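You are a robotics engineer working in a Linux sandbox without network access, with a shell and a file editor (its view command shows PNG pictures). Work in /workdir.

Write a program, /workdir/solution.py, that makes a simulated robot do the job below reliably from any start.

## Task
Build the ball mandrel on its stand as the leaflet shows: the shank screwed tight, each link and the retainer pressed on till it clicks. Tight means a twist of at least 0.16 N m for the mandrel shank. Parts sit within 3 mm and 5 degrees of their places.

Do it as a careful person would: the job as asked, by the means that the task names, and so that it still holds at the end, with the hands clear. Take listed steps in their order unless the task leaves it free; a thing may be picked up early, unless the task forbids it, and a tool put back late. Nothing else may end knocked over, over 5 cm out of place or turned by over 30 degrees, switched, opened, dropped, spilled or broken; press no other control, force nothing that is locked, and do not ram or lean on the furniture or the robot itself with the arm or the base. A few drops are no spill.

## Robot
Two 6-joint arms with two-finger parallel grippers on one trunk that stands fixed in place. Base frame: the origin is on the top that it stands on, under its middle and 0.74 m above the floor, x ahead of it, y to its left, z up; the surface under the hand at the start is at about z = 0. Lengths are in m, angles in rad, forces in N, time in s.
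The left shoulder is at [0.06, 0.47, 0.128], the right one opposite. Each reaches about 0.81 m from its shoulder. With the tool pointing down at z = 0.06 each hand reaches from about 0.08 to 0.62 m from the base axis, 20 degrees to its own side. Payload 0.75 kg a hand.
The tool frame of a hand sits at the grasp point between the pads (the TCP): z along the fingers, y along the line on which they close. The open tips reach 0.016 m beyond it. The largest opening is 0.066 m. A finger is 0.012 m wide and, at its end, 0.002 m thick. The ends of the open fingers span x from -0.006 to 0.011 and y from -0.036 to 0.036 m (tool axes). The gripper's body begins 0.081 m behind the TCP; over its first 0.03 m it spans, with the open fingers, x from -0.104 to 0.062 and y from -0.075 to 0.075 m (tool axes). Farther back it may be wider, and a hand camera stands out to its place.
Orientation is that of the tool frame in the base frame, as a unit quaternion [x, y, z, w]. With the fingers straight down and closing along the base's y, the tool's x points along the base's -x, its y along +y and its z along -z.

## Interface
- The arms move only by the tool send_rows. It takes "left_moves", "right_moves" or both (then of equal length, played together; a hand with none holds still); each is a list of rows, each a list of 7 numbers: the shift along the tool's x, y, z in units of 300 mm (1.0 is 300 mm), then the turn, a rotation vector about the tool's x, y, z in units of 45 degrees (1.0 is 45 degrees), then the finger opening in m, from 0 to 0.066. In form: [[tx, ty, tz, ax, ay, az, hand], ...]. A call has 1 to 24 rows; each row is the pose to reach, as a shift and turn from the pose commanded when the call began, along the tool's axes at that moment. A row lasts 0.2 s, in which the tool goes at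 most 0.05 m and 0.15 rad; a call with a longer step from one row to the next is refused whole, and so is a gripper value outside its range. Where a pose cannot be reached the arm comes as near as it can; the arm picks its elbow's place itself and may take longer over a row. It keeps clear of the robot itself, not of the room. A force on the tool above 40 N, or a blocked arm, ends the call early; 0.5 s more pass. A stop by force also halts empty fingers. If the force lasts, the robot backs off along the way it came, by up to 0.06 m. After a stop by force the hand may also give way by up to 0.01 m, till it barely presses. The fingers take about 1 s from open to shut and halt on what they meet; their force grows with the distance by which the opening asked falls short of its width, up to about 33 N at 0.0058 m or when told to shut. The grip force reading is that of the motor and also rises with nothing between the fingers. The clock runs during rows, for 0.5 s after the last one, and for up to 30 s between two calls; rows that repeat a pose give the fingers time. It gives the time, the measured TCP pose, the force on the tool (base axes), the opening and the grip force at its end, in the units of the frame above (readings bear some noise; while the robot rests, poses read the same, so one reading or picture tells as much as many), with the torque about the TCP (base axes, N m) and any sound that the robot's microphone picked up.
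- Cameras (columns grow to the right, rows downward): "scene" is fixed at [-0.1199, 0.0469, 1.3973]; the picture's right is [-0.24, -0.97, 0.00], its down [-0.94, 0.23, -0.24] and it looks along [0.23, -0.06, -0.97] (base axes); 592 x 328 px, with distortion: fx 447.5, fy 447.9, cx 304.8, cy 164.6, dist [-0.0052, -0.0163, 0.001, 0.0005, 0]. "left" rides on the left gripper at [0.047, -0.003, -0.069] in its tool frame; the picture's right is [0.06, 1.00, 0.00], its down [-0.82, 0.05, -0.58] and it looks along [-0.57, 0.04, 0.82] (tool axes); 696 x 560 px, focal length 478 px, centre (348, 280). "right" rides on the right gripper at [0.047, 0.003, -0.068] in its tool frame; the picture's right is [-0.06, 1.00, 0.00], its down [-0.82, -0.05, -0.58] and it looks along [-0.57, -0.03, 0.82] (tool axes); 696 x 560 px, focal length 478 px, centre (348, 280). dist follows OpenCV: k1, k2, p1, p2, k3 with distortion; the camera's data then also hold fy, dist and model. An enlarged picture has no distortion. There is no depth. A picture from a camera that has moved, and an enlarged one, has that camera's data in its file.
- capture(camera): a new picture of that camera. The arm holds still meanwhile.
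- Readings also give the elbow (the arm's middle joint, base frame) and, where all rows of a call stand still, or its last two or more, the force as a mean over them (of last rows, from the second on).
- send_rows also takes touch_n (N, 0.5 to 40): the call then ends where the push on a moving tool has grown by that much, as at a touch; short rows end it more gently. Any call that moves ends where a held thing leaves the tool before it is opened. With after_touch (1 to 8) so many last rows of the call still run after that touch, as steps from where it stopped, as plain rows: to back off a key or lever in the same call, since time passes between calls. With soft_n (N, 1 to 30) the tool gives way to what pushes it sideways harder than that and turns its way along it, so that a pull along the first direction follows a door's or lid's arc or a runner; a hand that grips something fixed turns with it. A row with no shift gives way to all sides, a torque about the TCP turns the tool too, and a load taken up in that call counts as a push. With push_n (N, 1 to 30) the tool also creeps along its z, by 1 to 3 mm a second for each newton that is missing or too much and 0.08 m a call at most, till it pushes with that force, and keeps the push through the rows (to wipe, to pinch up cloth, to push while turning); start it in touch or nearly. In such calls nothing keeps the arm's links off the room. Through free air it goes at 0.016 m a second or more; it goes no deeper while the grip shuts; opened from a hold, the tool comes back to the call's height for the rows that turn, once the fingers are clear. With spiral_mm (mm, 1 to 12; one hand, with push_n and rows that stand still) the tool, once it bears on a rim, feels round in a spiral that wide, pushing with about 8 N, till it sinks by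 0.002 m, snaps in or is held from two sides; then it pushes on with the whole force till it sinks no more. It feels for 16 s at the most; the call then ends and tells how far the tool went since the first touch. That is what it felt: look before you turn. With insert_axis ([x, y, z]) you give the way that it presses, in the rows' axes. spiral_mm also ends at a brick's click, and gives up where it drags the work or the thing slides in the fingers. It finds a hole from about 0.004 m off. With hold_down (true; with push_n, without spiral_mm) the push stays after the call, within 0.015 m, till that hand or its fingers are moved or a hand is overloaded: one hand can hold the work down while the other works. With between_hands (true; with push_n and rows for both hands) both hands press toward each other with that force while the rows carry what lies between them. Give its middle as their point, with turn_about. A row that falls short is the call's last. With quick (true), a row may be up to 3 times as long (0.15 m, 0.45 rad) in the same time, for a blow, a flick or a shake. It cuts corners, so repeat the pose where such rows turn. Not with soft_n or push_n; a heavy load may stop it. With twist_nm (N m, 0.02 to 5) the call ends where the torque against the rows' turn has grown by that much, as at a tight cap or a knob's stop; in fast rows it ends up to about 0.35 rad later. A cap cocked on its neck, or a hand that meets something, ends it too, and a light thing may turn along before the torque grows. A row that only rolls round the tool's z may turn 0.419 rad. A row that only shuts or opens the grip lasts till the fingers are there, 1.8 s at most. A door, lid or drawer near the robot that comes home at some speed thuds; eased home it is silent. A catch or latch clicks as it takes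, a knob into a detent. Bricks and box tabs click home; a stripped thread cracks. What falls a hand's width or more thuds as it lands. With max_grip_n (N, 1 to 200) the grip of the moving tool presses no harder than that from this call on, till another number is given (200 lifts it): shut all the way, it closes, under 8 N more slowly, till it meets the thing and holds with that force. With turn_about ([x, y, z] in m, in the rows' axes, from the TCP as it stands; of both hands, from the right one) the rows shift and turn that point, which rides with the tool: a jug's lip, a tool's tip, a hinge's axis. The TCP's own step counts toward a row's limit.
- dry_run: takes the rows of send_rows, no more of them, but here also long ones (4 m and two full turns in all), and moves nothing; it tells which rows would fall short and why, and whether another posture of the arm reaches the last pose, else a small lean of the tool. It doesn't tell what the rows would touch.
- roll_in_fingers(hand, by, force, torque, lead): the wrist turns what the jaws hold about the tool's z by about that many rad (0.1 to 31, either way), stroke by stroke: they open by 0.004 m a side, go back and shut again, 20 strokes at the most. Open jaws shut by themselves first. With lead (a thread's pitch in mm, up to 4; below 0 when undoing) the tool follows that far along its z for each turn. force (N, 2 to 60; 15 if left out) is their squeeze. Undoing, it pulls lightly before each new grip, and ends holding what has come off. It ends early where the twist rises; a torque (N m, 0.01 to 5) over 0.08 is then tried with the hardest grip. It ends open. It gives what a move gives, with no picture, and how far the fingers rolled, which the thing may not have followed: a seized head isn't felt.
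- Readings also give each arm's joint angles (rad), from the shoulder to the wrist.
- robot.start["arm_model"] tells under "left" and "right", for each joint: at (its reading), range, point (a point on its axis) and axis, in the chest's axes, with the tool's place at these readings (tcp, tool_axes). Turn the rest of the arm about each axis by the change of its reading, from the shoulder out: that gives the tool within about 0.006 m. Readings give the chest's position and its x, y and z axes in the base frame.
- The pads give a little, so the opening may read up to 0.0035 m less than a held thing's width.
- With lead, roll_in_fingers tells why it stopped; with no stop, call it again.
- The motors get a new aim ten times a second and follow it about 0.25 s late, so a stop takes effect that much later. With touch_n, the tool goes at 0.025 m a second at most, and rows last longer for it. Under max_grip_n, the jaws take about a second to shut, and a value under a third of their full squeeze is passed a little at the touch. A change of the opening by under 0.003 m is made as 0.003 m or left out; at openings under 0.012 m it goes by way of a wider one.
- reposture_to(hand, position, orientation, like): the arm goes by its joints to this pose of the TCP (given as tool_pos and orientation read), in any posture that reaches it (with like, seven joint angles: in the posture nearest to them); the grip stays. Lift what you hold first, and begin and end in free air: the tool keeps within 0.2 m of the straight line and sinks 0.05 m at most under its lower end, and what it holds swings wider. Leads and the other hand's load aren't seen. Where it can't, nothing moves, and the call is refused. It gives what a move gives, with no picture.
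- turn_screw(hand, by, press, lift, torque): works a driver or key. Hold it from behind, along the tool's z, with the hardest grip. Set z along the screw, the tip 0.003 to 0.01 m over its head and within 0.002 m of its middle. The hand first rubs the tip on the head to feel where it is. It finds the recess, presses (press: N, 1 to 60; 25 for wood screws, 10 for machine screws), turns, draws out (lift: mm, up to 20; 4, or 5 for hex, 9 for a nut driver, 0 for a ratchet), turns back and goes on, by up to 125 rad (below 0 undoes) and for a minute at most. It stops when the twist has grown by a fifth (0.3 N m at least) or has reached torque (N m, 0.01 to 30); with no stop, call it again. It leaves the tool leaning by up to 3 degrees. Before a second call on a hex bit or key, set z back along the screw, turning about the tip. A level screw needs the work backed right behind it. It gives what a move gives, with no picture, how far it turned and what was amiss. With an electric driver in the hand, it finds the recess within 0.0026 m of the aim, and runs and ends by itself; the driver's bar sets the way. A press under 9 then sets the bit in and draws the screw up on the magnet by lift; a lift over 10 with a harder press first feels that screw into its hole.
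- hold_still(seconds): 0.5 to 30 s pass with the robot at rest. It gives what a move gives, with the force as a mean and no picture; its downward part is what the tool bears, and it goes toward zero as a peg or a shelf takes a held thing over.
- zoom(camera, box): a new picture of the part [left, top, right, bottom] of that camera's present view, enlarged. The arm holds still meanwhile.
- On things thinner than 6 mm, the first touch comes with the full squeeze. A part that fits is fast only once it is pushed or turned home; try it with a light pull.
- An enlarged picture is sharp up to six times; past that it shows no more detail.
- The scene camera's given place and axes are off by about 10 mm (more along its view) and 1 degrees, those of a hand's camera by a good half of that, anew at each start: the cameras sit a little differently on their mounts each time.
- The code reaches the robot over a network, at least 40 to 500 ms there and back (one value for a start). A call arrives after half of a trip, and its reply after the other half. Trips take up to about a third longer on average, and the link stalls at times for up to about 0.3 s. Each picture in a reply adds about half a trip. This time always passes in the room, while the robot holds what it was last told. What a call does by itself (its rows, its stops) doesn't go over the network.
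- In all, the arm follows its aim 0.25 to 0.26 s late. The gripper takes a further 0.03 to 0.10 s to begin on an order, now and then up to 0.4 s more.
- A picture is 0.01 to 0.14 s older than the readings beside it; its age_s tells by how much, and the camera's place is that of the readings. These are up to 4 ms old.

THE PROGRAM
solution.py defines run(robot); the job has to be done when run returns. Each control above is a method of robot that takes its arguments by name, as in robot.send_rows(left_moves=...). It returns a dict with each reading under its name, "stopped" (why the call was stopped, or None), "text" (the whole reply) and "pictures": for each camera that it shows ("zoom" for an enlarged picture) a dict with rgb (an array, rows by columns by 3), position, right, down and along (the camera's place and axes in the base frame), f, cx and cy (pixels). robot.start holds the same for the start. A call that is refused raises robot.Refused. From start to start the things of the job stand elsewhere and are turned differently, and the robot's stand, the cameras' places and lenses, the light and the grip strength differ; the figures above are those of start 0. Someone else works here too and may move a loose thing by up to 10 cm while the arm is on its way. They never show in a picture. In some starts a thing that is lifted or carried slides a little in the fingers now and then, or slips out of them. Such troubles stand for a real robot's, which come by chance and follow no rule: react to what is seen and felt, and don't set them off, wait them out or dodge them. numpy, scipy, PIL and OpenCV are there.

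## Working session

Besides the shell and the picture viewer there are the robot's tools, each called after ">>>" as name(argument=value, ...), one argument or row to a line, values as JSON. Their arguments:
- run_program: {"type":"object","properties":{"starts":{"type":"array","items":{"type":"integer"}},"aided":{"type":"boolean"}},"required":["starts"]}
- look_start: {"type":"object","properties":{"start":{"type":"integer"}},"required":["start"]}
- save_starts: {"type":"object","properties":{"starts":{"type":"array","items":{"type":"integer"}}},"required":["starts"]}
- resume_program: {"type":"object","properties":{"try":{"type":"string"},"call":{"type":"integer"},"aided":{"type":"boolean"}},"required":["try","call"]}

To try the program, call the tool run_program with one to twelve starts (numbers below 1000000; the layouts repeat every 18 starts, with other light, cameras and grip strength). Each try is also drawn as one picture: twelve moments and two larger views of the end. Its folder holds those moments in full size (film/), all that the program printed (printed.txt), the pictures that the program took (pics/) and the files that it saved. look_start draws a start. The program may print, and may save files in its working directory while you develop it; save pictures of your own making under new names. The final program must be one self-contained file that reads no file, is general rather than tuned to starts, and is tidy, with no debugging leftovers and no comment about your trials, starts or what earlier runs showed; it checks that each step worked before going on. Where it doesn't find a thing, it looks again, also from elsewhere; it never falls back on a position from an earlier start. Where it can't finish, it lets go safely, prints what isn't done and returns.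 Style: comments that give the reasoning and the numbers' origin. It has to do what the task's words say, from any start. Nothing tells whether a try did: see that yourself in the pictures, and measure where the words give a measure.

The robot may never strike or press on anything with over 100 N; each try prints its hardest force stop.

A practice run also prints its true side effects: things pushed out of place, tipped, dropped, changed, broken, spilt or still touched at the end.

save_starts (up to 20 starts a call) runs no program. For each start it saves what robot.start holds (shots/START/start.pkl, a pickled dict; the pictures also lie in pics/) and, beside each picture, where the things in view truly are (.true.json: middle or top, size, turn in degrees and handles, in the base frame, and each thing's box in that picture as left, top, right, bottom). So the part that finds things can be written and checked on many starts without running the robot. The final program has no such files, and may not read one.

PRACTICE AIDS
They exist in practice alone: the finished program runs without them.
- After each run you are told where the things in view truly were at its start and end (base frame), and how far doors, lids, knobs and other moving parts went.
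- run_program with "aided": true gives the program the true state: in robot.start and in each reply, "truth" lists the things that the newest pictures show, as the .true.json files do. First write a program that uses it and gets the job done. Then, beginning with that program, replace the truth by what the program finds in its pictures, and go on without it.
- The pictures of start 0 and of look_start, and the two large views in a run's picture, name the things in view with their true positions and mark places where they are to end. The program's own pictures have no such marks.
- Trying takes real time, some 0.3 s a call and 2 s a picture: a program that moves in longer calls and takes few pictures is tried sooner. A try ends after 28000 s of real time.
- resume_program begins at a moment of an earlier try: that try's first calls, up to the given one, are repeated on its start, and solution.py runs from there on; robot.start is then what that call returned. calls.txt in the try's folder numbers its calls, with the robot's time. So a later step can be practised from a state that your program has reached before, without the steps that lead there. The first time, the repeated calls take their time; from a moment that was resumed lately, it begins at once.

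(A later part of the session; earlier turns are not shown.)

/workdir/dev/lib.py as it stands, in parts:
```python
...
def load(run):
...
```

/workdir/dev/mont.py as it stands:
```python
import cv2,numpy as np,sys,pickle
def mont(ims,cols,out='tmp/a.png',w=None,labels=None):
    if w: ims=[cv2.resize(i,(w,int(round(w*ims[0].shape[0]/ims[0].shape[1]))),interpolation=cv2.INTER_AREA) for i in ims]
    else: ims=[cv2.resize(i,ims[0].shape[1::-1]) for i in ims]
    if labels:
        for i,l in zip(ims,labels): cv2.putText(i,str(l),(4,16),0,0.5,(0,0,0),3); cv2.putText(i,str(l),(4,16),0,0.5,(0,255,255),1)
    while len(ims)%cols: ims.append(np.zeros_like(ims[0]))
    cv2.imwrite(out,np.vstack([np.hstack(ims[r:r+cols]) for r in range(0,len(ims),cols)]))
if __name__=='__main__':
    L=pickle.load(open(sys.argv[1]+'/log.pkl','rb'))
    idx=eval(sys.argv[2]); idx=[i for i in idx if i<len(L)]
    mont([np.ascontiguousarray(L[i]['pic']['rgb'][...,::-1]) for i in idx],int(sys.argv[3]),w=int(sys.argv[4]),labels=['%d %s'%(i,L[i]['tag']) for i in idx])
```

```bash
cd /workdir && cat src/e_arm.py src/f_room.py
```

```text
# ---------------------------------------------------------------- one arm with its camera

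OPEN = 0.066
ROW_SHIFT, ROW_TURN, ROWS = 0.3, np.pi / 4, 24
# The hand's bulk as balls (x, y, z, radius in mm, tool axes): rail, camera, the housing
# opposite it, motor and wrist; and one finger (y from half the opening).
HAND_BALLS = np.array([[0, y, -88, 24] for y in (-58, -29, 0, 29, 58)]
                      + [[53, 0, -79, 14], [-88, -13, -112, 22], [-88, 13, -112, 22], [-58, 0, -125, 22],
                         [-5, 0, -122, 35], [0, 0, -160, 35], [0, 0, -200, 42]]) * MM
FINGER_BALLS = np.array([[3.5, 0, 10, 5], [2.5, 3, -1, 8], [1, 7, -16, 13], [-1, 13, -35, 20],
                         [-3, 17, -56, 26]]) * MM


class Arm:
    """Poses are true ones: the readings corrected by the joints' zero errors. Only aim, the
    pose last commanded, is kept in the robot's own terms."""

    def __init__(self, robot, name):
        self.robot, self.name = robot, name
        self.side = 1 if name == "left" else -1
        start = robot.start
        self.chain = Chain(start["arm_model"][name], frame(start["chest position"]))
        self.errors = np.zeros(6)
        self.take_readings(start)
        self.aim = self.reading
        self.grip = min(self.opening, OPEN)
        self.lens = start["pictures"][name]
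        # The camera's place on the hand as the robot's description gives it.
        self.mount = self.stated_mount = camera_pose({
            "position": [0.0471, -0.003 * self.side, -0.0683], "right": [0.0606 * self.side, 0.9982, 0],
            "down": [-0.8169, 0.0494 * self.side, -0.5746], "along": [-0.5736, 0.035 * self.side, 0.8184]})
        self.held = None
        self.cut_short = False
        self.stuck = 0

    def take_readings(self, reply):
        self.reading = frame(reply[self.name + "_tool_pos"],
                             Rotation.from_quat(reply[self.name + "_orientation"]).as_matrix())
        self.read_joints = np.array(reply[self.name + "_joint angles"])[Chain.MOVING]
        self.opening = reply[self.name + "_gripper_width"]
        self.force = np.array(reply.get(self.name + "_mean force", reply[self.name + "_ft_force"]))

    def corrected(self, reading, read_joints, errors):
        return self.chain.forward(read_joints + errors) @ inv(self.chain.forward(read_joints)) @ reading

    @property
    def pose(self):
        return self.corrected(self.reading, self.read_joints, self.errors)

    @property
    def joints(self):
        return self.read_joints + self.errors

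    def as_read(self, joints):
        return self.chain.forward(joints - self.errors)

    def solve(self, pose, margin=0.1):
        """Joints for a pose, if the arm works well there: off its limits, not quite stretched,
        and with the wrist bent, since a straight wrist has to whirl for small corrections."""
        joints = self.chain.inverse(pose)
        if joints is None or self.chain.room(joints - self.errors) < margin:
            return None
        return joints if joints[4] > 0.2 + margin and joints[2] > self.chain.lean + 0.2 + margin else None

    def balls(self, joints, opening=None, load=None):
        """The arm's bulk as balls (x, y, z, radius), with a load's (in tool axes) if given."""
        opening = self.opening if opening is None else opening
        links = self.chain.links(joints)
        tool = links[-1] @ self.chain.tool
        local = np.vstack([(FINGER_BALLS + [0, opening / 2, 0, 0]) * [1, side, 1, 1] for side in (-1, 1)]
                          + [HAND_BALLS] + ([] if load is None else [load]))
        elbow, wrist = put(links[1], self.chain.points[2]), put(links[2], self.chain.wrist)
        limbs = np.vstack([np.linspace(elbow, wrist, 7)[:-1], np.linspace(elbow, self.chain.shoulder, 6)[1:3]])
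        return np.vstack([put_balls(tool, local), np.c_[limbs, np.full(len(limbs), 0.04)]])

    def rows(self, aims):
        steps = [inv(self.aim) @ aim for aim in aims]
        return {self.name + "_moves": [[*map(float, step[:3, 3] / ROW_SHIFT), *map(float, rotvec(step) / ROW_TURN),
                                        float(self.grip)] for step in steps]}

    def send(self, aims, **options):
        """Runs through the aims; gives the last reply. After a stop or a shortfall the robot's aim
        is about where the tool stands, and the rest is left out."""
        self.stuck = 0
        for first in range(0, len(aims), ROWS):
            batch = aims[first:first + ROWS]
            reply = self.robot.send_rows(**self.rows(batch), **options)
            self.take_readings(reply)
            self.cut_short = bool(reply["stopped"]) or "out of reach" in reply["text"]
            if self.cut_short or {"push_n", "soft_n"} & set(options):
                self.aim = self.reading
                break
            self.aim = batch[-1]
        return reply

    def step(self, by, pace=0.03, rest=1, **options):
        """Moves the aim by a shift and turn (base axes), in a straight line."""
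        count = int(max(norm(by[:3]) / pace, norm(by[3:]) / 0.12)) + 1
        aims = [moved(self.aim, by * (k + 1) / count) for k in range(count)]
        return self.send(aims + aims[-1:] * rest, **options)

    def miss(self, goal):
        """Shift and turn that are lacking for a pose. With a part in hand, its mouth is what counts."""
        mouth = np.eye(4) if self.held is None else frame(self.held.pose[:3, 3])
        return gap(goal @ mouth, self.pose @ mouth)

    def nudge(self, goal, slack=0.0, pace=0.01, **options):
        """Leads the aim on by what each joint lacks for the goal. Shoulder and elbow have much friction
        and move in jerks: they are left alone for small errors (slack: m of height), which the
        other joints make up for. The shoulder gets a larger lead while it doesn't follow."""
        before = self.chain.inverse(self.reading, self.read_joints)
        wanted = self.chain.inverse(goal, self.joints)
        if wanted is None or before is None:
            raise Trouble("the %s arm is too short for a move" % self.name)
        lack = wanted - self.chain.inverse(self.pose, self.joints)
        used = abs(lack) >= [0, slack / 0.5, 0.01, 0, 0, 0]
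        if not used.all():
            mouth = np.zeros(3) if self.held is None else self.held.pose[:3, 3]
            slopes = self.chain.jacobian(wanted, mouth) / doubt((0.3, 0.3, 0.5 + slack / MM), (0.7, 0.7, 1.5))[:, None]
            lack[used], lack[~used] = np.linalg.lstsq(slopes[:, used], slopes @ lack, rcond=0.02)[0], 0
        lead = lack - 0.25 * np.clip(lack, -0.02, 0.02)
        if self.stuck * lack[1] > 0:
            lead[1] += np.clip(lack[1], -0.006, 0.006)
        aimed = self.chain.inverse(self.aim, before)
        reply = self.step(gap(self.chain.forward(aimed + lead), self.chain.forward(aimed)), pace, **options)
        gone = self.read_joints[1] - before[1]
        self.stuck = np.sign(lack[1]) if gone * np.sign(lack[1]) < 0.3 * abs(lack[1]) else 0
        return reply

    def settle(self, goal, level=1.0, height=1.5, tries=12, pace=0.01):
        """Creeps up on a pose till it is within so many mm of it, sideways and in height."""
        for attempt in range(tries + 1):
            miss = self.miss(goal)
            if norm(miss[:2]) < level * MM and abs(miss[2]) < height * MM and norm(miss[3:5]) < 1.2 * DEG:
                return True
            if attempt < tries:
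                self.nudge(goal, 0.7 * height * MM, pace)
                if self.cut_short:
                    break
        return False

    def travel(self, path):
        """Follows straight lines in the joints through the postures of a path."""
        aims, last = [], self.joints
        for joints in path:
            fine = [self.as_read(last + t * (joints - last)) for t in np.linspace(0, 1, 61)[1:]]
            for pose, following in zip(fine, fine[1:] + [None]):
                ahead = np.ones(6) if following is None else gap(following, aims[-1] if aims else self.aim)
                if norm(ahead[:3]) > 0.04 or norm(ahead[3:]) > 0.135:
                    aims.append(pose)
            # The arm trails its aim and would cut the corner without a pause there.
            aims.append(aims[-1])
            last = joints
        self.send(aims)
        return not self.cut_short

    def allows(self, path):
        """Whether the robot would follow a path: it keeps its own distance from its body."""
        stops = [self.joints] + list(path)
        count = ROWS // len(path)
        aims = [self.as_read(a + (b - a) * (k + 1) / count) for a, b in zip(stops, stops[1:]) for k in range(count)]
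        try:
            return "fall short" not in self.robot.dry_run(**self.rows(aims))["text"]
        except self.robot.Refused:
            return True

    def fingers(self, opening, **options):
        self.grip = min(opening, OPEN)
        return self.send([self.aim] * 2, **options)

    def look(self, at=None, zoom=1):
        """A picture from the hand's camera, enlarged round the point at if asked."""
        if zoom == 1:
            picture = self.robot.capture(camera=self.name)["pictures"][self.name]
        else:
            size = np.array(self.lens["rgb"].shape[1::-1])
            local = put(inv(self.pose @ self.mount), at)
            middle = np.array([self.lens["cx"], self.lens["cy"]]) + self.lens["f"] * local[:2] / local[2]
            corner = np.clip(middle - size / zoom / 2, 0, size - size / zoom)
            box = [int(v) for v in (*corner, *(corner + size / zoom))]
            picture = self.robot.zoom(camera=self.name, box=box)["pictures"]["zoom"]
        # The arm creeps on for a while after a move; the picture tells where it has got to.
        self.reading = camera_pose(picture) @ inv(self.stated_mount)
        view = View(picture, self.pose @ self.mount)
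        view.blockers = [(Block(corners), self.pose) for corners in both_fingers(FINGER_BULK, self.opening)]
        return view

    def find_mount(self, picture):
        """Where the camera sits on the hand, from the open fingers' outline in its picture."""
        view = View(picture, self.stated_mount)
        shape, tips = Lines(*both_fingers(FINGER_OUTLINE, self.opening)), np.array([4, 0, 16]) * MM
        found = search(view, shape, at_depths(view, frame(), tips, range(-24, 25, 2)), tips, 15 * MM, 0.6 * MM)
        fit = max((refine(view, shape, pose, tips, frame(), doubt(8, 0.4), MM) for _, pose in found[:3]),
                  key=lambda fit: fit.score)
        if fit.score > 0.8:
            self.mount = inv(fit.pose) @ self.stated_mount
        return fit.score > 0.8


# ---------------------------------------------------------------- what stands where

class Part:
    """One of the mandrel's parts. Its frame has the origin in the bottom face and z up its axis."""

    def __init__(self, kind, pose):
        self.kind, self.shape, self.pose = kind, SHAPES[kind], pose

    @property
    def middle(self):
        return put(self.pose, self.shape.middle)

    @property
    def tilt(self):
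        return float(np.arccos(np.clip(self.pose[2, 2], -1, 1)))

    @property
    def balls(self):
        return put_balls(self.pose, self.shape.balls)


def resting(shape, middle, yaw, tilt):
    """The pose of a shape on the table with its middle over a point, its axis tilted toward yaw."""
    axes = rot(yaw * UP) @ rot(tilt * Y)
    place = np.array([middle[0], middle[1], 0]) - axes @ shape.middle
    place[2] = (shape.r * np.sin(tilt) - shape.z * np.cos(tilt)).max()
    return frame(place, axes)


class Room:
    """The things that the arms have to keep off, and ways between them."""

    # The robot's own column and the arms' pedestals, as balls.
    BODY = np.array([[0, 0, 0, 0.05]] + [[0, 0, z, 0.026] for z in np.arange(0.04, 0.6, 0.02)]
                    + [[0.06, y, z, 0.065] for y in (-0.47, 0.47) for z in (0.02, 0.07, 0.12)])
    PLATE = np.array([[x, y, z] for x in (-40, 40) for y in (-60, 60) for z in (0, 17)]) * MM
    # On the way the arms pass over anything that may lie about unseen: the shank is 38 mm thick.
    LITTER, MARGIN = 0.038, 0.02

    def __init__(self, arms):
        self.arms = arms
        self.stand = self.leaflet = None
        self.stack, self.loose = [], []
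        self.dice = np.random.default_rng(0)

    def gauge(self, arm, but=()):
        """A function that tells how far each of some balls is from the nearest thing (the table aside)."""
        round_things = [self.BODY] + [other.balls(other.joints) for other in self.arms if other is not arm]
        round_things += [part.balls for part in self.stack + self.loose if part not in but]
        blocks = []
        if self.stand is not None:
            round_things.append(put_balls(self.stand, POST.balls))
            blocks.append(Block(put(self.stand, self.PLATE)))
        if self.leaflet is not None:
            blocks.append(Block(put(self.leaflet, LEAFLET_BULK)))
        things = np.vstack(round_things)

        def distances(balls):
            gaps = [(cdist(balls[:, :3], things[:, :3]) - things[:, 3]).min(1)]
            gaps += [(balls[:, :3] @ block.planes[:, :3].T + block.planes[:, 3]).max(1) for block in blocks]
            return np.min(gaps, 0) - balls[:, 3]
        return distances

    def routes(self, arm, goal):
        """Paths (lists of postures) from where an arm stands to a posture, simple ones first."""
        distances, load = self.gauge(arm), None if arm.held is None else arm.held.balls

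        def slack(joints):
            balls = arm.balls(joints, load=load)
            return np.minimum(distances(balls), balls[:, 2] - balls[:, 3] - self.LITTER) - self.MARGIN

        start = arm.joints
        ends = [(end, np.minimum(slack(end), 0).min()) for end in (start, goal)]

        def free(a, b):
            for joints in np.linspace(a, b, int(abs(b - a).max() / 0.04) + 2):
                # Near its ends a path may be as close to things as the ends themselves are.
                allowed = min(min(0, tight + 0.03 * max(norm(joints - end) - 0.3, 0)) for end, tight in ends)
                if slack(joints).min() < allowed - MM:
                    return False
            return True

        def raised(joints, by):
            return joints - by * np.eye(6)[1]

        def ideas():
            yield []
            for by in (0.15, 0.35, 0.6):
                yield [raised(start, by)]
                yield [raised(goal, by)]
                yield [raised(start, by), raised(goal, by)]
            for count in range(150):
                via = raised(start + self.dice.random(6) * (goal - start), 0.3) + self.dice.normal(0, 0.3, 6)
                yield [via] if count % 2 else [raised(start, 0.2), via, raised(goal, 0.2)]

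        for vias in ideas():
            stops = [start] + vias + [goal]
            if (all(arm.chain.room(via) > 0.1 and via[4] > 0.25 and via[2] > 0.4 for via in vias)
                    and all(free(a, b) for a, b in zip(stops, stops[1:]))):
                yield stops[1:]

    def go(self, arm, goal, then=()):
        """Takes an arm to a posture from which the robot also lets it go on to those of then."""
        for path in islice(self.routes(arm, goal), 4):
            if arm.allows(path + list(then)):
                return arm.travel(path)
        return False


class Survey:
    """The joints' zero errors put the hands some millimetres and degrees off their readings.
    Pictures of the stand from several postures give these errors, and the stand's pose with them."""

    def __init__(self, room):
        self.room, self.sights = room, []

    def add(self, arm, stand):
        self.sights.append((arm, arm.reading, arm.read_joints, inv(arm.pose) @ stand))
        arms = self.room.arms
        # The wrist's joints may be degrees off, those that carry the arm less.
        spread = np.tile([2, 1, 1, 3, 3, 3], 2) * DEG

        def stand_pose(x):
            return frame([x[0], x[1], 0], rot(x[2] * UP))

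        def misfit(x):
            errors = dict(zip(arms, x[3:].reshape(2, 6)))
            gaps = [gap(by.corrected(reading, joints, errors[by]) @ seen, stand_pose(x)) / doubt(0.5, 0.2)
                    for by, reading, joints, seen in self.sights]
            return np.r_[np.ravel(gaps), x[3:] / spread]

        first = np.r_[stand[:2, 3], bearing(stand[:3, 0]), np.ravel([each.errors for each in arms])]
        x = least_squares(misfit, first, loss="soft_l1", f_scale=2, x_scale=0.01).x
        self.room.stand = stand_pose(x)
        for each, errors in zip(arms, x[3:].reshape(2, 6)):
            each.errors = errors
        return misfit(x)
```

```bash
cd /workdir && cat dev/exp2.py dev/run2.py dev/run3.py dev/harness.py dev/mk.sh
```

```text
STANDS={0:(.293,.029),1:(.292,-.083),2:(.285,-.086),3:(.268,-.068),4:(.077,.065),8:(.30,-.084),9:(.236,.080),10:(.188,-.042),11:(.291,-.07),12:(.287,.026),13:(.25,-.033),14:(.421,-.042),16:(.283,.009),17:(.229,-.046)}
# height of the pads on the part, pad point along tool z, pitches (best first)
HOLDS={'shank':(34,8,(68,78,58,88)),'steel link':(10,10,(78,88,70,98)),'black link':(10,10,(78,88,70,98)),'ball':(9,11,(30,20,10,0)),'retainer':(9,11,(30,20,10,0))}
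SEAT={'shank':60,'steel link':14,'black link':14,'ball':18,'retainer':18}
def hold(kind,yaw,theta):
    h,z,_=HOLDS[kind]; axes=tool_axes(yaw,theta)
    return frame(h*MM*UP-axes@np.array([4,0,z])*MM,axes)
class Job:
    def __init__(s,robot):
        s.robot=robot; s.arms=[Arm(robot,n) for n in ('left','right')]; s.room=Room(s.arms); s.survey=Survey(s.room)
    def other(s,arm): return s.arms[1-s.arms.index(arm)]
    def park(s,arm):
        q=arm.solve(frame([0.27,0.40*arm.side,0.24],tool_axes(-0.3*arm.side,0)))
        if abs(q-arm.joints).max()>0.1 and not s.room.go(arm,q): raise Trouble('park')
    def clear(s,arm,q,opening=None,load=None,but=()):
        b=arm.balls(q,opening,load); return min(s.room.gauge(arm,but)(b).min(),(b[10:,2]-b[10:,3]).min())
    def see_stand(s,view,guess,reach):
        pv=np.array([0,0,.02])
        c=search(view,STAND,[q for y in (-6,0,6) for q in at_depths(view,turned(guess,y*DEG*UP,guess[:3,3]),pv,(-12,0,12))],pv,reach,0.002)
        return max((refine(view,STAND,k[1],pv,k[1],doubt(20,8),0.002,(8,6,5,4,3,2,1.5,1.2,1,1)) for k in c[:2]),key=lambda f:f.score)
    def calibrate(s,arm):
        s.park(s.other(arm)); t=s.room.stand[:3,3]+0.03*UP; b=bearing(t-arm.chain.shoulder)
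        for dy,pitch,d in ((0,0,.22),(85,40,.19),(0,20,.17),(-85,40,.19),(-80,0,.19)):
            R=tool_axes(b+dy*DEG*arm.side,pitch*DEG); q=arm.solve(frame(t-R@put(arm.mount,d*UP),R))
            if q is None or s.clear(arm,q)<0.02 or not s.room.go(arm,q): print('skip',dy,pitch); continue
            v=arm.look(); f=s.see_stand(v,s.room.stand,0.05)
            if f.score>0.6: r=s.survey.add(arm,f.pose)
            print(arm.name,'stand',round(f.score,2),fmt(gap(f.pose,s.room.stand)),(arm.errors/DEG).round(1))
    def pick(s,part):
        opts=[]; opening=min(OPEN,2*part.shape.radius+0.018)
        for arm in s.arms:
            for k,th in enumerate(HOLDS[part.kind][2]):
                for yaw in ([0] if part.tilt>1 else np.arange(-180,180,15)*DEG):
                    g=part.pose@hold(part.kind,yaw,th*DEG); q=arm.solve(g); qa=arm.solve(g@frame(-0.045*UP))
                    if q is None or qa is None: continue
                    c=min(s.clear(arm,x,opening,but=[part]) for x in (q,qa))
                    if c>0.004: opts.append((k*.3+50*max(0,.02-c)+.2*abs(q[3])+.1*abs(q[5])+2*norm(g[:3,3]-arm.chain.shoulder),arm,th,yaw,q,qa))
        for cost,arm,th,yaw,q,qa in sorted(opts,key=lambda o:o[0])[:4]:
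            s.park(s.other(arm)); arm.grip=opening
            if s.room.go(arm,qa,[q]): break
        else: raise Trouble('no grasp')
        print('pick',part.kind,arm.name,th,q.round(2))
        for back in (0.045,0.02):
            arm.settle(part.pose@hold(part.kind,yaw,th*DEG)@frame(-back*UP),3,3)
            v=arm.look(); pv=part.shape.middle
            c=search(v,part.shape,[part.pose],pv,0.015,0.001)
            f=refine(v,part.shape,c[0][1],pv,part.pose,doubt((10,10,2),(1.5,1.5,8)),0.001)
            snap('pre',v,(part.shape,f.pose)); print(' seen',round(f.score,2),fmt(gap(f.pose,part.pose)))
            if f.score<0.4: raise Trouble('not seen')
            m=put(f.pose,pv); lift=m[2]-part.middle[2]
            yw=bearing(f.pose[:3,2]) if part.tilt>1 else bearing(part.pose[:3,0])
            part.pose=resting(part.shape,m,yw,part.tilt)
        g=part.pose@hold(part.kind,yaw,th*DEG)
        ok=arm.settle(g,1,1,pace=0.008); print(' at grasp',ok,fmt(gap(g,arm.pose)))
        snap('at',arm.look(),(part.shape,part.pose))
        r=arm.fingers(0.0); print(' shut',arm.opening,r[arm.name+'_grasp_force'],short(r),fmt(gap(g,arm.pose)))
        arm.held=Part(part.kind,inv(arm.pose)@part.pose); s.room.loose.remove(part)
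        arm.step(np.r_[0,0,.06,0,0,0],pace=.015); s.see_held(arm)
        return arm
    def see_held(s,arm,v=None,sn=True):
        v=v or arm.look(); h=arm.held; pv=HOLDS[h.kind][0]*MM*UP; P=arm.pose@h.pose; y=arm.pose[:3,1]
        c=search(v,h.shape,[p for a in (-12,-6,0,6,12) for p in at_depths(v,turned(P,a*DEG*y,put(P,pv)),pv,(-4,0,4))],pv,0.008,0.0006)
        f=max((refine(v,h.shape,k[1],pv,k[1],doubt(4,8),0.0007) for k in c[:3]),key=lambda f:f.score)
        new=inv(arm.pose)@f.pose; new=turned(h.pose,swing(h.pose[:3,2],new[:3,2]),np.zeros(3)); new=shifted(new,put(inv(arm.pose)@f.pose,pv)-put(new,pv))
        print(' held',round(f.score,2),'pad pt',(put(new,pv)/MM).round(1),'axis',new[:3,2].round(3),'theta',round(np.arctan2(-new[0,2],-new[2,2])/DEG,1),'w',arm.opening)
        if sn: snap('held',v,(h.shape,f.pose))
        if f.score>.4: h.pose=new
    def seat(s):
        st=s.room.stack
        if not st: return shifted(s.room.stand,POST_TOP*UP)
        return st[-1].pose@frame(SEAT[st[-1].kind]*MM*UP)
    def top(s):
        return max([STUD_TOP]+[p.pose[2,3]+p.shape.height for p in s.room.stack])
    def tool_for(s,arm,place,yaw):
        h=arm.held.pose; R=rot(swing(tool_axes(yaw,np.arctan2(-h[0,2],-h[2,2]))@h[:3,2],UP))@tool_axes(yaw,np.arctan2(-h[0,2],-h[2,2]))
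        return frame(place-R@h[:3,3],R)
    def carry(s,arm):
        seat=s.seat()[:3,3]; over=np.r_[seat[:2],s.top()+0.025]; opts=[]
        for yaw in np.arange(-180,180,10)*DEG:
            q,qa=(arm.solve(s.tool_for(arm,p,yaw),0.2) for p in (seat,over))
            if q is None or qa is None: continue
            c=min(s.clear(arm,qa),min(s.room.gauge(arm,s.room.stack)(arm.balls(q)[10:])))
            if c>0.008: opts.append((50*max(0,.03-c)+.3*abs(q[3])+.1*abs(q[5])+max(0,.9-q[4]),yaw,q,qa))
        for cost,yaw,q,qa in sorted(opts,key=lambda o:o[0])[:4]:
            if s.room.go(arm,qa,[q]): print('carry',round(yaw/DEG),q.round(2)); return yaw
        raise Trouble('no place')
    def top_shape(s,n=None):
        ms=[(POST,s.room.stand)]+[(p.shape,p.pose) for p in s.room.stack[:n]]
        return Group(ms[-3:])
    def see_top(s,v,held=None,d0=np.zeros(3),reach=.005,n=None,tag='top'):
        old=v.blockers; v.blockers=old+([held] if held else [])
        sh=s.top_shape(n); pv=s.room.stand[:3,3]+(s.top()-0.012)*UP
        f=locate(v,sh,[frame(d0)],pv,reach,doubt(2,.7)); v.blockers=old
        d=put(f.pose,pv)-pv; print(' ',tag,round(f.score,2),(d/MM).round(2),'cam',(d@v.pose[:3,:3]/MM).round(2),(rotvec(f.pose)/DEG).round(1))
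        s.lastfit=(sh,f.pose)
        return d if f.score>.45 else d0
    def watch(s,eye,across=None):
        t=s.room.stand[:3,3]+(s.top()-0.005)*UP; opts=[]; busy=s.other(eye)
        dist=s.room.gauge(eye,s.room.stack); 
        for b in np.arange(10,171,10)*DEG*eye.side:
            for D,el in ((.3,20),(.38,18),(.24,25)):
                R=tool_axes(b+np.pi,(55-el)*DEG); g=frame(t-R@put(eye.mount,D*UP),R); q=eye.solve(g,.15)
                if q is None: continue
                c=s.clear(eye,q); cam=put(g,eye.mount[:3,3])
                los=dist(np.c_[np.linspace(t,cam,25)[3:],np.zeros(22)]).min()
                ang=0 if across is None else abs(abs(wrap(b+np.pi-across))-115*DEG)
                if c>0.03 and los>0.005: opts.append((ang+30*max(0,.03-los)+20*max(0,.06-c)+.15*abs(q-eye.joints).max()+abs(D-.3)*2,b,D,q))
        for cost,b,D,q in sorted(opts,key=lambda o:o[0])[:4]:
            if abs(q-eye.joints).max()<.1 or s.room.go(eye,q): print('watch',eye.name,round(b/DEG),D,round(cost,2)); return True
        print('no watch')
    def eye_view(s,eye,z=None,field=0.1):
        at=s.room.stand[:3,3]+(s.top() if z is None else z)*UP; D=norm(at-put(eye.pose,eye.mount[:3,3])); v=eye.look(at,min(6,560/478*D/field))
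        busy=s.other(eye); v.blockers=[(Block(c),busy.pose) for c in both_fingers(FINGER_BULK,busy.opening)]; return v
    def measure(s,arm,d):
        v=arm.look(); s.see_held(arm,v,False); h=arm.held; P=arm.pose@h.pose; d=s.see_top(v,(h.shape,P),d); snap('own',v,s.lastfit,(h.shape,P))
        eye=s.other(arm); w=s.eye_view(eye,s.top()+.005); e=s.see_top(w,(h.shape,shifted(P,-d)),reach=.008,tag='eye top')
        w.blockers=[(b,shifted(p,e-d)) for b,p in w.blockers]+[(sh,s.lastfit[1]@p) for sh,p in s.lastfit[0].members]
        pv=np.array([0,0,.004]); G=shifted(P,e-d); f=locate(w,h.shape,[G],pv,.005,doubt(2,2)); r=put(f.pose,pv)-put(G,pv); snap('eye',w,s.lastfit,(h.shape,f.pose))
        u=w.pose[:3,0]; ray=unit(P[:3,3]-v.eye); fix=ray*(r@u)/(ray@u)
        print('  eye part',round(f.score,2),'cam',(r@w.pose[:3,:3]/MM).round(2),'tilt',(swing(P[:3,2],f.pose[:3,2])/DEG).round(1),'fix',(fix/MM).round(1),'cos',round(ray@u,2))
        return d-fix if f.score>.35 else d
    def align(s,arm,yaw):
        d=np.zeros(3); seat=s.seat()[:3,3]; s.watch(s.other(arm),yaw)
        for h,tol in ((0.007,2),(0.004,.8)):
            g=s.tool_for(arm,np.r_[seat[:2],s.top()+h]+d,yaw); n=s.robot.n
            ok=arm.settle(g,tol,2,pace=.008); print(' hover',h,ok,s.robot.n-n,fmt(arm.miss(g)))
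            d=s.measure(arm,d)
        g=s.tool_for(arm,np.r_[seat[:2],s.top()+h]+d,yaw); n=s.robot.n; ok=arm.settle(g,.8,2); print(' hover',h,ok,s.robot.n-n,fmt(arm.miss(g))); s.d=d
        return s.tool_for(arm,seat+d,yaw)
    def lower(s,arm,goal,push=3,step=0.003):
        free=[]; top=s.top()-s.seat()[2,3]; stalls=0; left=-arm.miss(goal)[2]
        for i in range(40):
            m=arm.miss(goal); left=-m[2]; q=arm.joints; pressing=arm.force[2]>max(free or [12])+push*(1 if left<top-.004 else .6)
            if pressing:
                stalls+=1
                if left<top-.004 or stalls>10: break
                if stalls%4==0: d=s.measure(arm,s.d); goal=s.tool_for(arm,s.seat()[:3,3]+d,s.yaw); s.d=d; m=arm.miss(goal); left=-m[2]
            ask=0 if pressing else min(left+0.002,step if left<top-.002 else .002)
            side=-m[:3]*[1,1,0] if left<top-.004 else 0
            r=arm.nudge(shifted(goal,(left-ask)*UP+side),rest=2); left=-arm.miss(goal)[2]
            if arm.joints[1]-q[1]>0.001 and (left>top+.001 or not free): free.append(arm.force[2])
            print('   ',fmt(arm.miss(goal)),'lag',fmt(gap(arm.aim,arm.reading))[:3],arm.force.round(1),short(r)[:150])
            if arm.cut_short or left<-0.001: break
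        return top-left
    def place(s,arm):
        kind=arm.held.kind; yaw=s.carry(arm); g=s.align(arm,yaw); s.yaw=yaw; s.g=g; checkpoint(s,'aligned_%d'%len(s.room.stack))
        depth=s.lower(arm,g); print('depth',round(depth/MM,1),'d',(s.d/MM).round(1),'->',(s.measure(arm,s.d)/MM).round(1)); checkpoint(s,'lowered_%d'%len(s.room.stack))
        if depth<.004: raise Trouble('not in')
        r=arm.fingers(arm.opening+0.016); print(short(r),fmt(arm.miss(g))); arm.held=None
        arm.step(np.r_[-0.05*arm.pose[:3,2],0,0,0]); part=Part(kind,s.seat()); s.room.stack.append(part); s.inspect(s.other(arm))
        checkpoint(s,'released_%d'%len(s.room.stack))
    def inspect(s,eye):
        part=s.room.stack[-1]; w=s.eye_view(eye,part.pose[2,3]+.012,0.12 if part.kind!='shank' else .16); e=s.see_top(w,(part.shape,part.pose),reach=.008,n=-1,tag='below')
        pv=part.shape.middle; G=s.lastfit[1]@part.pose
        f=locate(w,part.shape,[shifted(G,z*MM*UP) for z in (0,3,6,9,12)],pv,.003,doubt(1,3)); r=f.pose[:3,3]-G[:3,3]; c=r@w.pose[:3,:3]; up=c[1]/(UP@w.pose[:3,1])
        print('  inspect',part.kind,round(f.score,2),'up',round(up/MM,2),'cam',(c/MM).round(2),'tilt',(swing(G[:3,2],f.pose[:3,2])/DEG).round(1),[t['centre'] for t in s.robot.truth if abs(t['centre'][0]-G[0,3])<.02 and abs(t['centre'][1]-G[1,3])<.02]); snap('inspect',w,s.lastfit,(part.shape,f.pose)); return up
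    def see_part(s,v,part,P=None):
        pv=part.shape.middle; v.blockers=v.blockers+[(p.shape,p.pose) for p in s.room.stack if p is not part]
        P=part.pose if P is None else P
        f=locate(v,part.shape,at_depths(v,P,pv,(-3,0,3)),pv,0.006,doubt(2,2))
        print(' part on stack',round(f.score,2),fmt(gap(f.pose,part.pose)),f.pose[:3,2].round(3)); snap('part',v,(part.shape,f.pose)); return f.pose
    def from_above(s,part,h,opening,spin=0):
        """vertical tool, tips at height h on the part"""
        opts=[]; arm=min(s.arms,key=lambda a:norm(a.chain.shoulder-part.middle)); s.park(s.other(arm))
        for yaw in np.arange(-180,180,10)*DEG:
            g=frame(part.pose[:3,3]+(h+0.016)*UP,tool_axes(yaw,0)); q=arm.solve(g); qa=arm.solve(shifted(g,(part.shape.height-h+.015)*UP))
            if q is None or qa is None: continue
            c=min(s.clear(arm,x,opening,but=s.room.stack) for x in (q,qa))
            if c>0.005: opts.append((abs(q[5]-spin)+50*max(0,.02-c),yaw,q,qa))
        for cost,yaw,q,qa in sorted(opts,key=lambda o:o[0])[:4]:
            arm.grip=opening
            if s.room.go(arm,qa,[q]): break
        else: raise Trouble('above')
        g=frame(part.pose[:3,3]+(h+0.016)*UP,tool_axes(yaw,0)); arm.settle(shifted(g,(part.shape.height-h+.008)*UP),2,3)
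        P=s.see_part(arm.look(),part); g=frame(put(P,h*UP)+0.016*UP,tool_axes(yaw,0))
        print('above',arm.settle(shifted(g,.008*UP),1,3,pace=.008),fmt(gap(g,arm.pose)))
        P=s.see_part(arm.look(),part,P); g=frame(put(P,h*UP)+0.016*UP,tool_axes(yaw,0))
        print('down',arm.settle(g,.6,1.5),fmt(gap(g,arm.pose)),arm.joints.round(2)); return arm,g
def start(robot,k):
    job=Job(robot)
    for a in job.arms: print(a.find_mount(robot.start['pictures'][a.name]),a.mount[:3,3])
    job.room.loose=[p for p in map(true_part,robot.truth) if p]
    t=thing(robot.truth,'leaflet'); job.room.leaflet=frame([*t['centre'][:2],0],rot(t['yaw']*DEG*UP))
    job.room.stand=frame([*STANDS[k],0])
    for a in job.arms: job.calibrate(a)
    return job
def first(job,kind): return [p for p in job.room.loose if p.kind==kind][0]
def run(robot):
    robot=Spy(robot); _register()
    try:
        job=restore(robot,'/workdir/runs/011_start0/ck_picked.pkl'); arm=job.arms[1]
        for a in job.arms: a.stuck=0
        job.place(arm); part=job.room.stack[-1]
        part.pose=shifted(part.pose,.008*UP)
        arm,g=job.from_above(part,0.045,0.056); part.pose=shifted(part.pose,-.008*UP); eye=job.other(arm); job.watch(eye); job.g=g; checkpoint(job,'above')
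        for i in range(3):
            r=robot.roll_in_fingers(hand=arm.name,by=12 if i==0 else 31,force=20,torque=0.25,lead=2); arm.take_readings(r); print(short(r),fmt(gap(g,arm.pose)),r[arm.name+'_ft_torque'],arm.opening,arm.joints.round(2))
            job.inspect(eye)
            if 'tight' in r['text'] or 'twist' in r['text']: break
    finally: dump(robot)
def run(robot):
    robot=Spy(robot); _register()
    try:
        job=restore(robot,'/workdir/runs/007_start0/ck_picked.pkl'); arm=job.arms[1]
        for a in job.arms: a.stuck=np.zeros(6)
        yaw=job.carry(arm); g=job.align(arm,yaw); job.yaw=yaw; job.g=g; checkpoint(job,'aligned')
        job.lower(arm,g); v=arm.look(); job.see_held(arm,v); job.see_top(arm,v); checkpoint(job,'lowered')
        P=arm.pose@arm.held.pose; print('part',fmt(gap(P,job.seat())))
        r=arm.fingers(0.05); print(short(r),fmt(gap(g,arm.pose))); job.see_held(arm); print('part',fmt(gap(arm.pose@arm.held.pose,job.seat())))
        P=arm.pose@arm.held.pose; arm.held=None
        arm.step(np.r_[-0.06*arm.pose[:3,2],0,0,0]); snap('after',arm.look(),(SHAPES['shank'],P)); job.P=P; checkpoint(job,'released')
    finally: dump(robot)


# ======================= development harness (not part of the final program)
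import pickle, sys, time
np.set_printoptions(precision=4, suppress=True, linewidth=200)
EVENTS=[]
def short(r): return ' | '.join(l for l in r['text'].split('\n') if not l.startswith(('left_','right_','chest','clock','left joints','right joints')))
class Spy:
    def __init__(s,robot): s._r=robot; s.start=robot.start; s.Refused=robot.Refused; s.n=0; s.truth=robot.start.get('truth'); s.last=robot.start
    def __getattr__(s,name):
        def call(**kw):
            s.n+=1
            r=getattr(s._r,name)(**kw)
            if r.get('truth') is not None: s.truth=r['truth']
            if 'clock' in r: s.last=r
            EVENTS.append((s.n,name,kw,{k:v for k,v in r.items()}))
            return r
        return call
def dump(robot,**kw):
    for e in EVENTS:
        for p in e[3].get('pictures',{}).values():
            if isinstance(p['rgb'],np.ndarray): p['rgb']=None
    st=dict(robot.start); st['pictures']={k:{**p,'rgb':None} for k,p in st['pictures'].items()}
    pickle.dump(dict(start=st,events=EVENTS,**kw),open('log.pkl','wb'))
def thing(T,name,k=0): return [t for t in T if name in t['name']][k]
def checkpoint(job,name):
    robot=job.robot; job.robot=None
    for a in job.arms: a.robot=None
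    pickle.dump((robot.n,job),open('ck_%s.pkl'%name,'wb'))
    job.robot=robot
    for a in job.arms: a.robot=robot
    print('checkpoint',name,'call',robot.n)
def restore(robot,path):
    class U(pickle.Unpickler):
        def find_class(s,m,n): return globals()[n] if n in globals() and isinstance(globals()[n],type) and not m.startswith(('numpy','scipy')) else super().find_class(m,n)
    n,job=U(open(path,'rb')).load(); job.robot=robot; robot.n=n
    for a in job.arms: a.robot=robot
    return job
import types
_m=types.ModuleType(__name__); 
def _register():
    if __name__ not in sys.modules or not hasattr(sys.modules[__name__],'Arm'):
        _m.__dict__.update(globals()); sys.modules[__name__]=_m
SHOTS=[0]
def snap(tag,view,*things):
    im=(255*(view.rgb[...,::-1]/255.)**0.7).astype('u1').copy()
    for shape,pose in things:
        sp=max(0.4e-3,7*view.depth(pose[:3,3])/view.f)
        for u in outline(view,shape,pose,sp)[1]: cv2.circle(im,tuple(np.round(u*16).astype(int)),14,(0,255,0),-1,cv2.LINE_AA,4)
    SHOTS[0]+=1; cv2.imwrite('s%03d_%s.jpg'%(SHOTS[0],tag.replace(' ','_')),im)
def true_part(t):
    kind={'mandrel ball':'ball','mandrel shank':'shank','steel mandrel link':'steel link','black mandrel link':'black link','blue ball retainer':'retainer'}.get(t['name'])
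    return kind and Part(kind,resting(SHAPES[kind],t['centre'],t['yaw']*DEG,t['tilt']*DEG))
def fmt(g): return (np.asarray(g)/doubt(1,1)).round(1)
#!/bin/bash
cd /workdir; cat src/*.py dev/harness.py "$@" > solution.py; python3 -m py_compile solution.py && echo ok
```

```bash
cd /workdir && cat runs/013_start0/printed.txt | tail -40; tail -15 runs/013_start0/calls.txt; cat dev/off.py dev/snaps.py dev/lib.py; python3 - <<'E'
import pickle
L=pickle.load(open('runs/013_start0/log.pkl','rb'))
for e in L['events']:
    if e[1]=='roll_in_fingers':
        print(e[0],e[2]); print(e[3]['text']); print(e[3].keys()); print()
E
```

```text
    [  0.3  -0.4 -15.9   0.2   0.1  -0.2] lag [0.6 1.2 4.6] [ -1.  -11.5  -2.7] 
    [  0.2  -0.2 -15.2   0.3   0.1  -0.1] lag [0.7 1.  3.8] [ -1.7 -16.9  -2.2] 
    [  0.2  -0.2 -15.2   0.3   0.1  -0.1] lag [0.8 0.7 2.4] [-1.  -5.3 -1.4] 
    [  0.3  -0.2 -15.1   0.1   0.1   0. ] lag [1.1 0.5 1. ] [ -1.8 -15.9  -1.2] 
    [  0.3  -0.2 -15.1   0.1   0.1   0. ] lag [1.3 0.3 1. ] [ -2.2 -11.2   0.1] 
    [  0.2  -0.2 -15.1   0.1   0.1   0.1] lag [1.5 0.2 1.4] [-2.1 -9.8  0.4] 
    [  0.2  -0.2 -15.1   0.1   0.1   0.1] lag [1.7 0.  1.7] [-2.  -9.2  0.4] 
 held 0.72 pad pt [4.1 0.2 8.2] axis [-0.931  0.003 -0.365] theta 68.6 w 0.0372
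  top 0.61 [ 7.08 -3.01 -5.07] cam [-0.34 -6.78  6.23] [2.3 0.3 0.4]
  eye top 0.72 [-0.09 -1.43  0.51] cam [0.77 0.9  0.95] [-0.   0.1  0.1]
  eye part 0.9 cam [ 7.68 -5.15 -1.83] tilt [-0.5  0.2 -0. ] fix [ 7.3 -3.  -1.4] cos 0.96
    [  2.2   0.4 -15.6  -0.5  -0.5   0.6] lag [2.6 0.6 4.3] [ -1.2 -12.5  -2.2] 
    [  1.7   0.5 -10.5  -0.2  -0.7   0.5] lag [3.4 1.  7.8] [ -2.5 -10.2  -3.1] 
    [  1.5   0.6 -10.5  -0.1  -0.3   0.5] lag [3.1 1.1 5.5] [-3.7 -8.  -2.3] 
    [  0.9   0.7 -10.5   0.2   0.7   0.1] lag [2.9 1.1 3.3] [-3.7 -0.7  1.3] 
 held 0.71 pad pt [4.2 0.1 8. ] axis [-0.936  0.005 -0.352] theta 69.4 w 0.0374
  top 0.75 [-1.79 -0.06  0.13] cam [-0.73  0.57 -1.53] [-0.4 -1.4  0.3]
  eye top 0.92 [ 0.39 -0.75  0.95] cam [0.73 1.04 0.02] [-0.1  0.   0.1]
  eye part 0.68 cam [-1.12  0.19 -0.8 ] tilt [ 0.3 -0.2 -0. ] fix [-1.1  0.4  0.2] cos 0.96
depth 5.5 d [-0.2 -0.  -3.6] -> [-0.7 -0.5 -0.1]
checkpoint lowered_0 call 91
 [ 0.4  0.5 -7.7  0.2  0.8  0. ]
  below 0.92 [ 0.21 -0.7   0.24] cam [0.58 0.39 0.33] [-0.6  0.3  0.1]
  inspect shank 0.76 up 7.46 cam [-0.19  7.03 -4.13] tilt [ 1.  -0.5 -0. ] [[0.288, 0.028, 0.091]]
checkpoint released_1 call 94
 part on stack 0.75 [ 0.4  0.2 -2.1 -0.1 -0.5 -0. ] [-0.008  0.001  1.   ]
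above True [ 0.1 -0.5 -6.2 -0.   0.2 -0.3]
 part on stack 0.62 [ 0.   0.1 -1.9 -0.1 -0.4 -0. ] [-0.008  0.002  1.   ]
down True [ 0.3  0.1  0.8 -0.2 -0.2 -0. ] [1.09 0.54 1.2  0.   1.42 0.04]
watch right -60 0.3 0.25
checkpoint above call 112
fingers rolled: 4.904 | strokes: 5 [   5.9    2.2   -4.     0.5    1.1 -179.3] [0.18, 0.13, -0.02] 0.066 [ 1.1   0.53  1.19 -0.01  1.43 -3.1 ]
  below 0.92 [1.15 0.06 0.73] cam [-1.05  0.55 -0.68] [ 0.6  0.7 -0.1]
  inspect shank 0.69 up 5.42 cam [ 0.08  5.12 -1.6 ] tilt [-1.8 -1.2  0. ] [[0.288, 0.028, 0.09]]
fingers rolled: 0.14 | strokes: 3 [   6.2    1.7   -7.7    1.6    2.3 -178.8] [-0.14, -0.06, 0.05] 0.066 [ 1.11  0.53  1.18 -0.03  1.44 -3.1 ]
  below 0.95 [1.11 0.16 0.53] cam [-1.06  0.4  -0.51] [ 0.7  0.7 -0.1]
  inspect shank 0.69 up 5.51 cam [ 0.1   5.2  -1.66] tilt [-1.9 -1.2  0. ] [[0.288, 0.028, 0.09]]
fingers rolled: 0.052 | strokes: 3 [   6.2    0.9   -7.8    2.3    3.1 -178.4] [-0.08, 0.0, 0.03] 0.066 [ 1.11  0.53  1.18 -0.04  1.45 -3.1 ]
  below 0.94 [1.17 0.15 0.63] cam [-1.11  0.48 -0.58] [ 0.7  0.7 -0.1]
  inspect shank 0.68 up 5.45 cam [ 0.11  5.15 -1.63] tilt [-1.8 -1.2  0. ] [[0.288, 0.028, 0.09]]
104 145.2 s send_rows
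105 146.3 s send_rows
106 147.5 s send_rows
107 148.7 s send_rows
108 149.0 s capture
109 150.4 s send_rows
110 151.8 s send_rows
111 152.1 s dry_run
112 156.0 s send_rows
113 228.2 s roll_in_fingers
114 228.5 s zoom
115 291.7 s roll_in_fingers
116 292.1 s zoom
117 359.4 s roll_in_fingers
118 359.7 s zoom
import sys; sys.path.insert(0,'/workdir/dev')
from mont import mont
import glob
exec(compile(open('/workdir/solution.py').read(),'solution.py','exec'))
class R0: n=0
def ck(run,name): return restore(R0(),glob.glob(f'/workdir/runs/{run}*')[0]+f'/ck_{name}.pkl')
import sys,glob,os; from mont import *
d=sorted(glob.glob('/workdir/runs/'+sys.argv[1]+'*'))[0]; pat=sys.argv[2] if len(sys.argv)>2 else '*'
fs=sorted(glob.glob(d+'/s*'+pat+'*.jpg'))
if len(sys.argv)>3: fs=eval('fs['+sys.argv[3]+']')
cols=int(sys.argv[4]) if len(sys.argv)>4 else 4
mont([cv2.imread(f) for f in fs],cols,w=int(sys.argv[5]) if len(sys.argv)>5 else 1600//cols,labels=[os.path.basename(f)[:-4] for f in fs]); print(len(fs))
import glob, pickle, sys, os, time
for _f in sorted(glob.glob('/workdir/src/*.py')): exec(compile(open(_f).read(),_f,'exec'))
from mont import mont
np.set_printoptions(precision=4, suppress=True, linewidth=200)
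def load(run):
    run=glob.glob(f'/workdir/runs/{run}*')[0] if not os.path.isdir(run) else run
    D=pickle.load(open(run+'/log.pkl','rb')); files=sorted(f for f in glob.glob(run+'/pics/*.png') if not os.path.basename(f).startswith('000'))
    for k,p in D['start']['pictures'].items(): p['rgb']=Lazy(f'{run}/pics/000_{k}.png')
    i=0
    for e in D['events']:
        for p in e[3].get('pictures',{}).values(): p['rgb']=Lazy(files[i]); i+=1
    D['dir']=run
    return D
class Lazy:
    def __init__(s,f): s.f=f
def pic(e):
    p=dict(list(e[3]['pictures'].values())[0]) if isinstance(e,tuple) else dict(e)
    p['rgb']=np.ascontiguousarray(cv2.imread(p['rgb'].f)[...,::-1]); return p
def base(v,scale=1): return cv2.resize((255*(v.rgb[...,::-1]/255.)**0.7).astype('u1'),None,fx=scale,fy=scale,interpolation=cv2.INTER_CUBIC)
def draw(v,shape,pose,im=None,col=(0,255,0),scale=1,sp=None):
    if im is None: im=base(v,scale)
    sp=sp or max(0.5e-3,5*v.depth(pose[:3,3])/v.f/scale)
    for u in (outline(v,shape,pose,sp)[1]+.5)*scale-.5: cv2.circle(im,tuple(np.round(u*16).astype(int)),12,col,-1,cv2.LINE_AA,4)
    return im
def rpose(r,h): return frame(r[h+'_tool_pos'],Rotation.from_quat(r[h+'_orientation']).as_matrix())
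def rq(r,h): return np.array(r[h+'_joint angles'])[Chain.MOVING]
113 {'hand': 'left', 'by': 12, 'force': 20, 'torque': 0.25, 'lead': 2}
clock: 228.2
left_tool_pos: [0.2841, 0.0331, 0.1127]
left_orientation: [0.881, -0.471, -0.033, 0.015]
left_ft_force: [1.4, -2.0, 1.9]
left_mean force: [-1.06, 2.22, -0.22]
left_ft_torque: [0.18, 0.13, -0.02]
left_gripper_width: 0.066
left_grasp_force: 0.1
left_joint angles: [1.072, 0.525, 0.0, 1.197, 0.061, 1.456, -3.06]
left_elbow: [0.1571, 0.2922, 0.3578]
right_tool_pos: [0.3827, -0.1555, 0.2092]
right_orientation: [0.816, -0.48, -0.281, -0.158]
right_ft_force: [-1.1, 0.1, 0.7]
right_mean force: [-0.39, -0.42, 0.2]
right_ft_torque: [0.04, 0.01, -0.02]
right_gripper_width: 0.0534
right_grasp_force: 0.2
right_joint angles: [0.499, 0.274, 0.0, 1.407, 0.658, 1.499, -1.642]
right_elbow: [0.182, -0.4038, 0.4011]
chest position: [0.0001, -0.0001, 0.1279]
chest axes: [[1.0, 0.0, 0.0], [0.0, 1.0, 0.0], [0.0, 0.0, 1.0]]
fingers rolled: 4.904
strokes: 5
dict_keys(['stopped', 'text', 'clock', 'left_tool_pos', 'left_orientation', 'left_ft_force', 'left_mean force', 'left_ft_torque', 'left_gripper_width', 'left_grasp_force', 'left_joint angles', 'left_elbow', 'right_tool_pos', 'right_orientation', 'right_ft_force', 'right_mean force', 'right_ft_torque', 'right_gripper_width', 'right_grasp_force', 'right_joint angles', 'right_elbow', 'chest position', 'chest axes', 'fingers rolled', 'strokes', 'truth', 'pictures'])

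115 {'hand': 'left', 'by': 31, 'force': 20, 'torque': 0.25, 'lead': 2}
clock: 291.7
left_tool_pos: [0.2838, 0.0337, 0.1162]
left_orientation: [0.879, -0.475, -0.031, 0.006]
left_ft_force: [-3.3, 5.7, -0.3]
left_mean force: [-2.88, 5.84, -0.5]
left_ft_torque: [-0.14, -0.06, 0.05]
left_gripper_width: 0.066
left_grasp_force: 0.0
left_joint angles: [1.079, 0.525, 0.0, 1.185, 0.045, 1.473, -3.06]
left_elbow: [0.1549, 0.2921, 0.3579]
right_tool_pos: [0.3827, -0.1553, 0.2089]
right_orientation: [0.816, -0.48, -0.281, -0.159]
right_ft_force: [0.4, 0.6, -0.2]
right_mean force: [-0.15, 0.04, 0.11]
right_ft_torque: [0.01, 0.01, 0.02]
right_gripper_width: 0.0534
right_grasp_force: 0.1
right_joint angles: [0.499, 0.276, 0.0, 1.407, 0.658, 1.499, -1.642]
right_elbow: [0.182, -0.4038, 0.4011]
chest position: [0.0001, -0.0001, 0.1279]
chest axes: [[1.0, 0.0, 0.0], [0.0, 1.0, 0.0], [0.0, 0.0, 1.0]]
fingers rolled: 0.14
strokes: 3
dict_keys(['stopped', 'text', 'clock', 'left_tool_pos', 'left_orientation', 'left_ft_force', 'left_mean force', 'left_ft_torque', 'left_gripper_width', 'left_grasp_force', 'left_joint angles', 'left_elbow', 'right_tool_pos', 'right_orientation', 'right_ft_force', 'right_mean force', 'right_ft_torque', 'right_gripper_width', 'right_grasp_force', 'right_joint angles', 'right_elbow', 'chest position', 'chest axes', 'fingers rolled', 'strokes', 'truth', 'pictures'])

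117 {'hand': 'left', 'by': 31, 'force': 20, 'torque': 0.25, 'lead': 2}
clock: 359.4
left_tool_pos: [0.2838, 0.0347, 0.1161]
left_orientation: [0.878, -0.478, -0.03, 0.0]
left_ft_force: [-0.2, 1.9, -0.5]
left_mean force: [-0.53, 1.92, -1.19]
left_ft_torque: [-0.08, 0.0, 0.03]
left_gripper_width: 0.066
left_grasp_force: 0.0
left_joint angles: [1.084, 0.525, 0.0, 1.187, 0.031, 1.478, -3.061]
left_elbow: [0.1549, 0.2921, 0.3579]
right_tool_pos: [0.3827, -0.1553, 0.2089]
right_orientation: [0.816, -0.48, -0.281, -0.159]
right_ft_force: [-0.1, 0.1, -0.7]
right_mean force: [0.13, 0.02, 0.13]
right_ft_torque: [0.01, -0.02, 0.01]
right_gripper_width: 0.0534
right_grasp_force: 0.0
right_joint angles: [0.499, 0.276, 0.0, 1.407, 0.658, 1.499, -1.644]
right_elbow: [0.182, -0.4038, 0.4011]
chest position: [0.0001, -0.0001, 0.1279]
chest axes: [[1.0, 0.0, 0.0], [0.0, 1.0, 0.0], [0.0, 0.0, 1.0]]
fingers rolled: 0.052
strokes: 3
dict_keys(['stopped', 'text', 'clock', 'left_tool_pos', 'left_orientation', 'left_ft_force', 'left_mean force', 'left_ft_torque', 'left_gripper_width', 'left_grasp_force', 'left_joint angles', 'left_elbow', 'right_tool_pos', 'right_orientation', 'right_ft_force', 'right_mean force', 'right_ft_torque', 'right_gripper_width', 'right_grasp_force', 'right_joint angles', 'right_elbow', 'chest position', 'chest axes', 'fingers rolled', 'strokes', 'truth', 'pictures'])
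```

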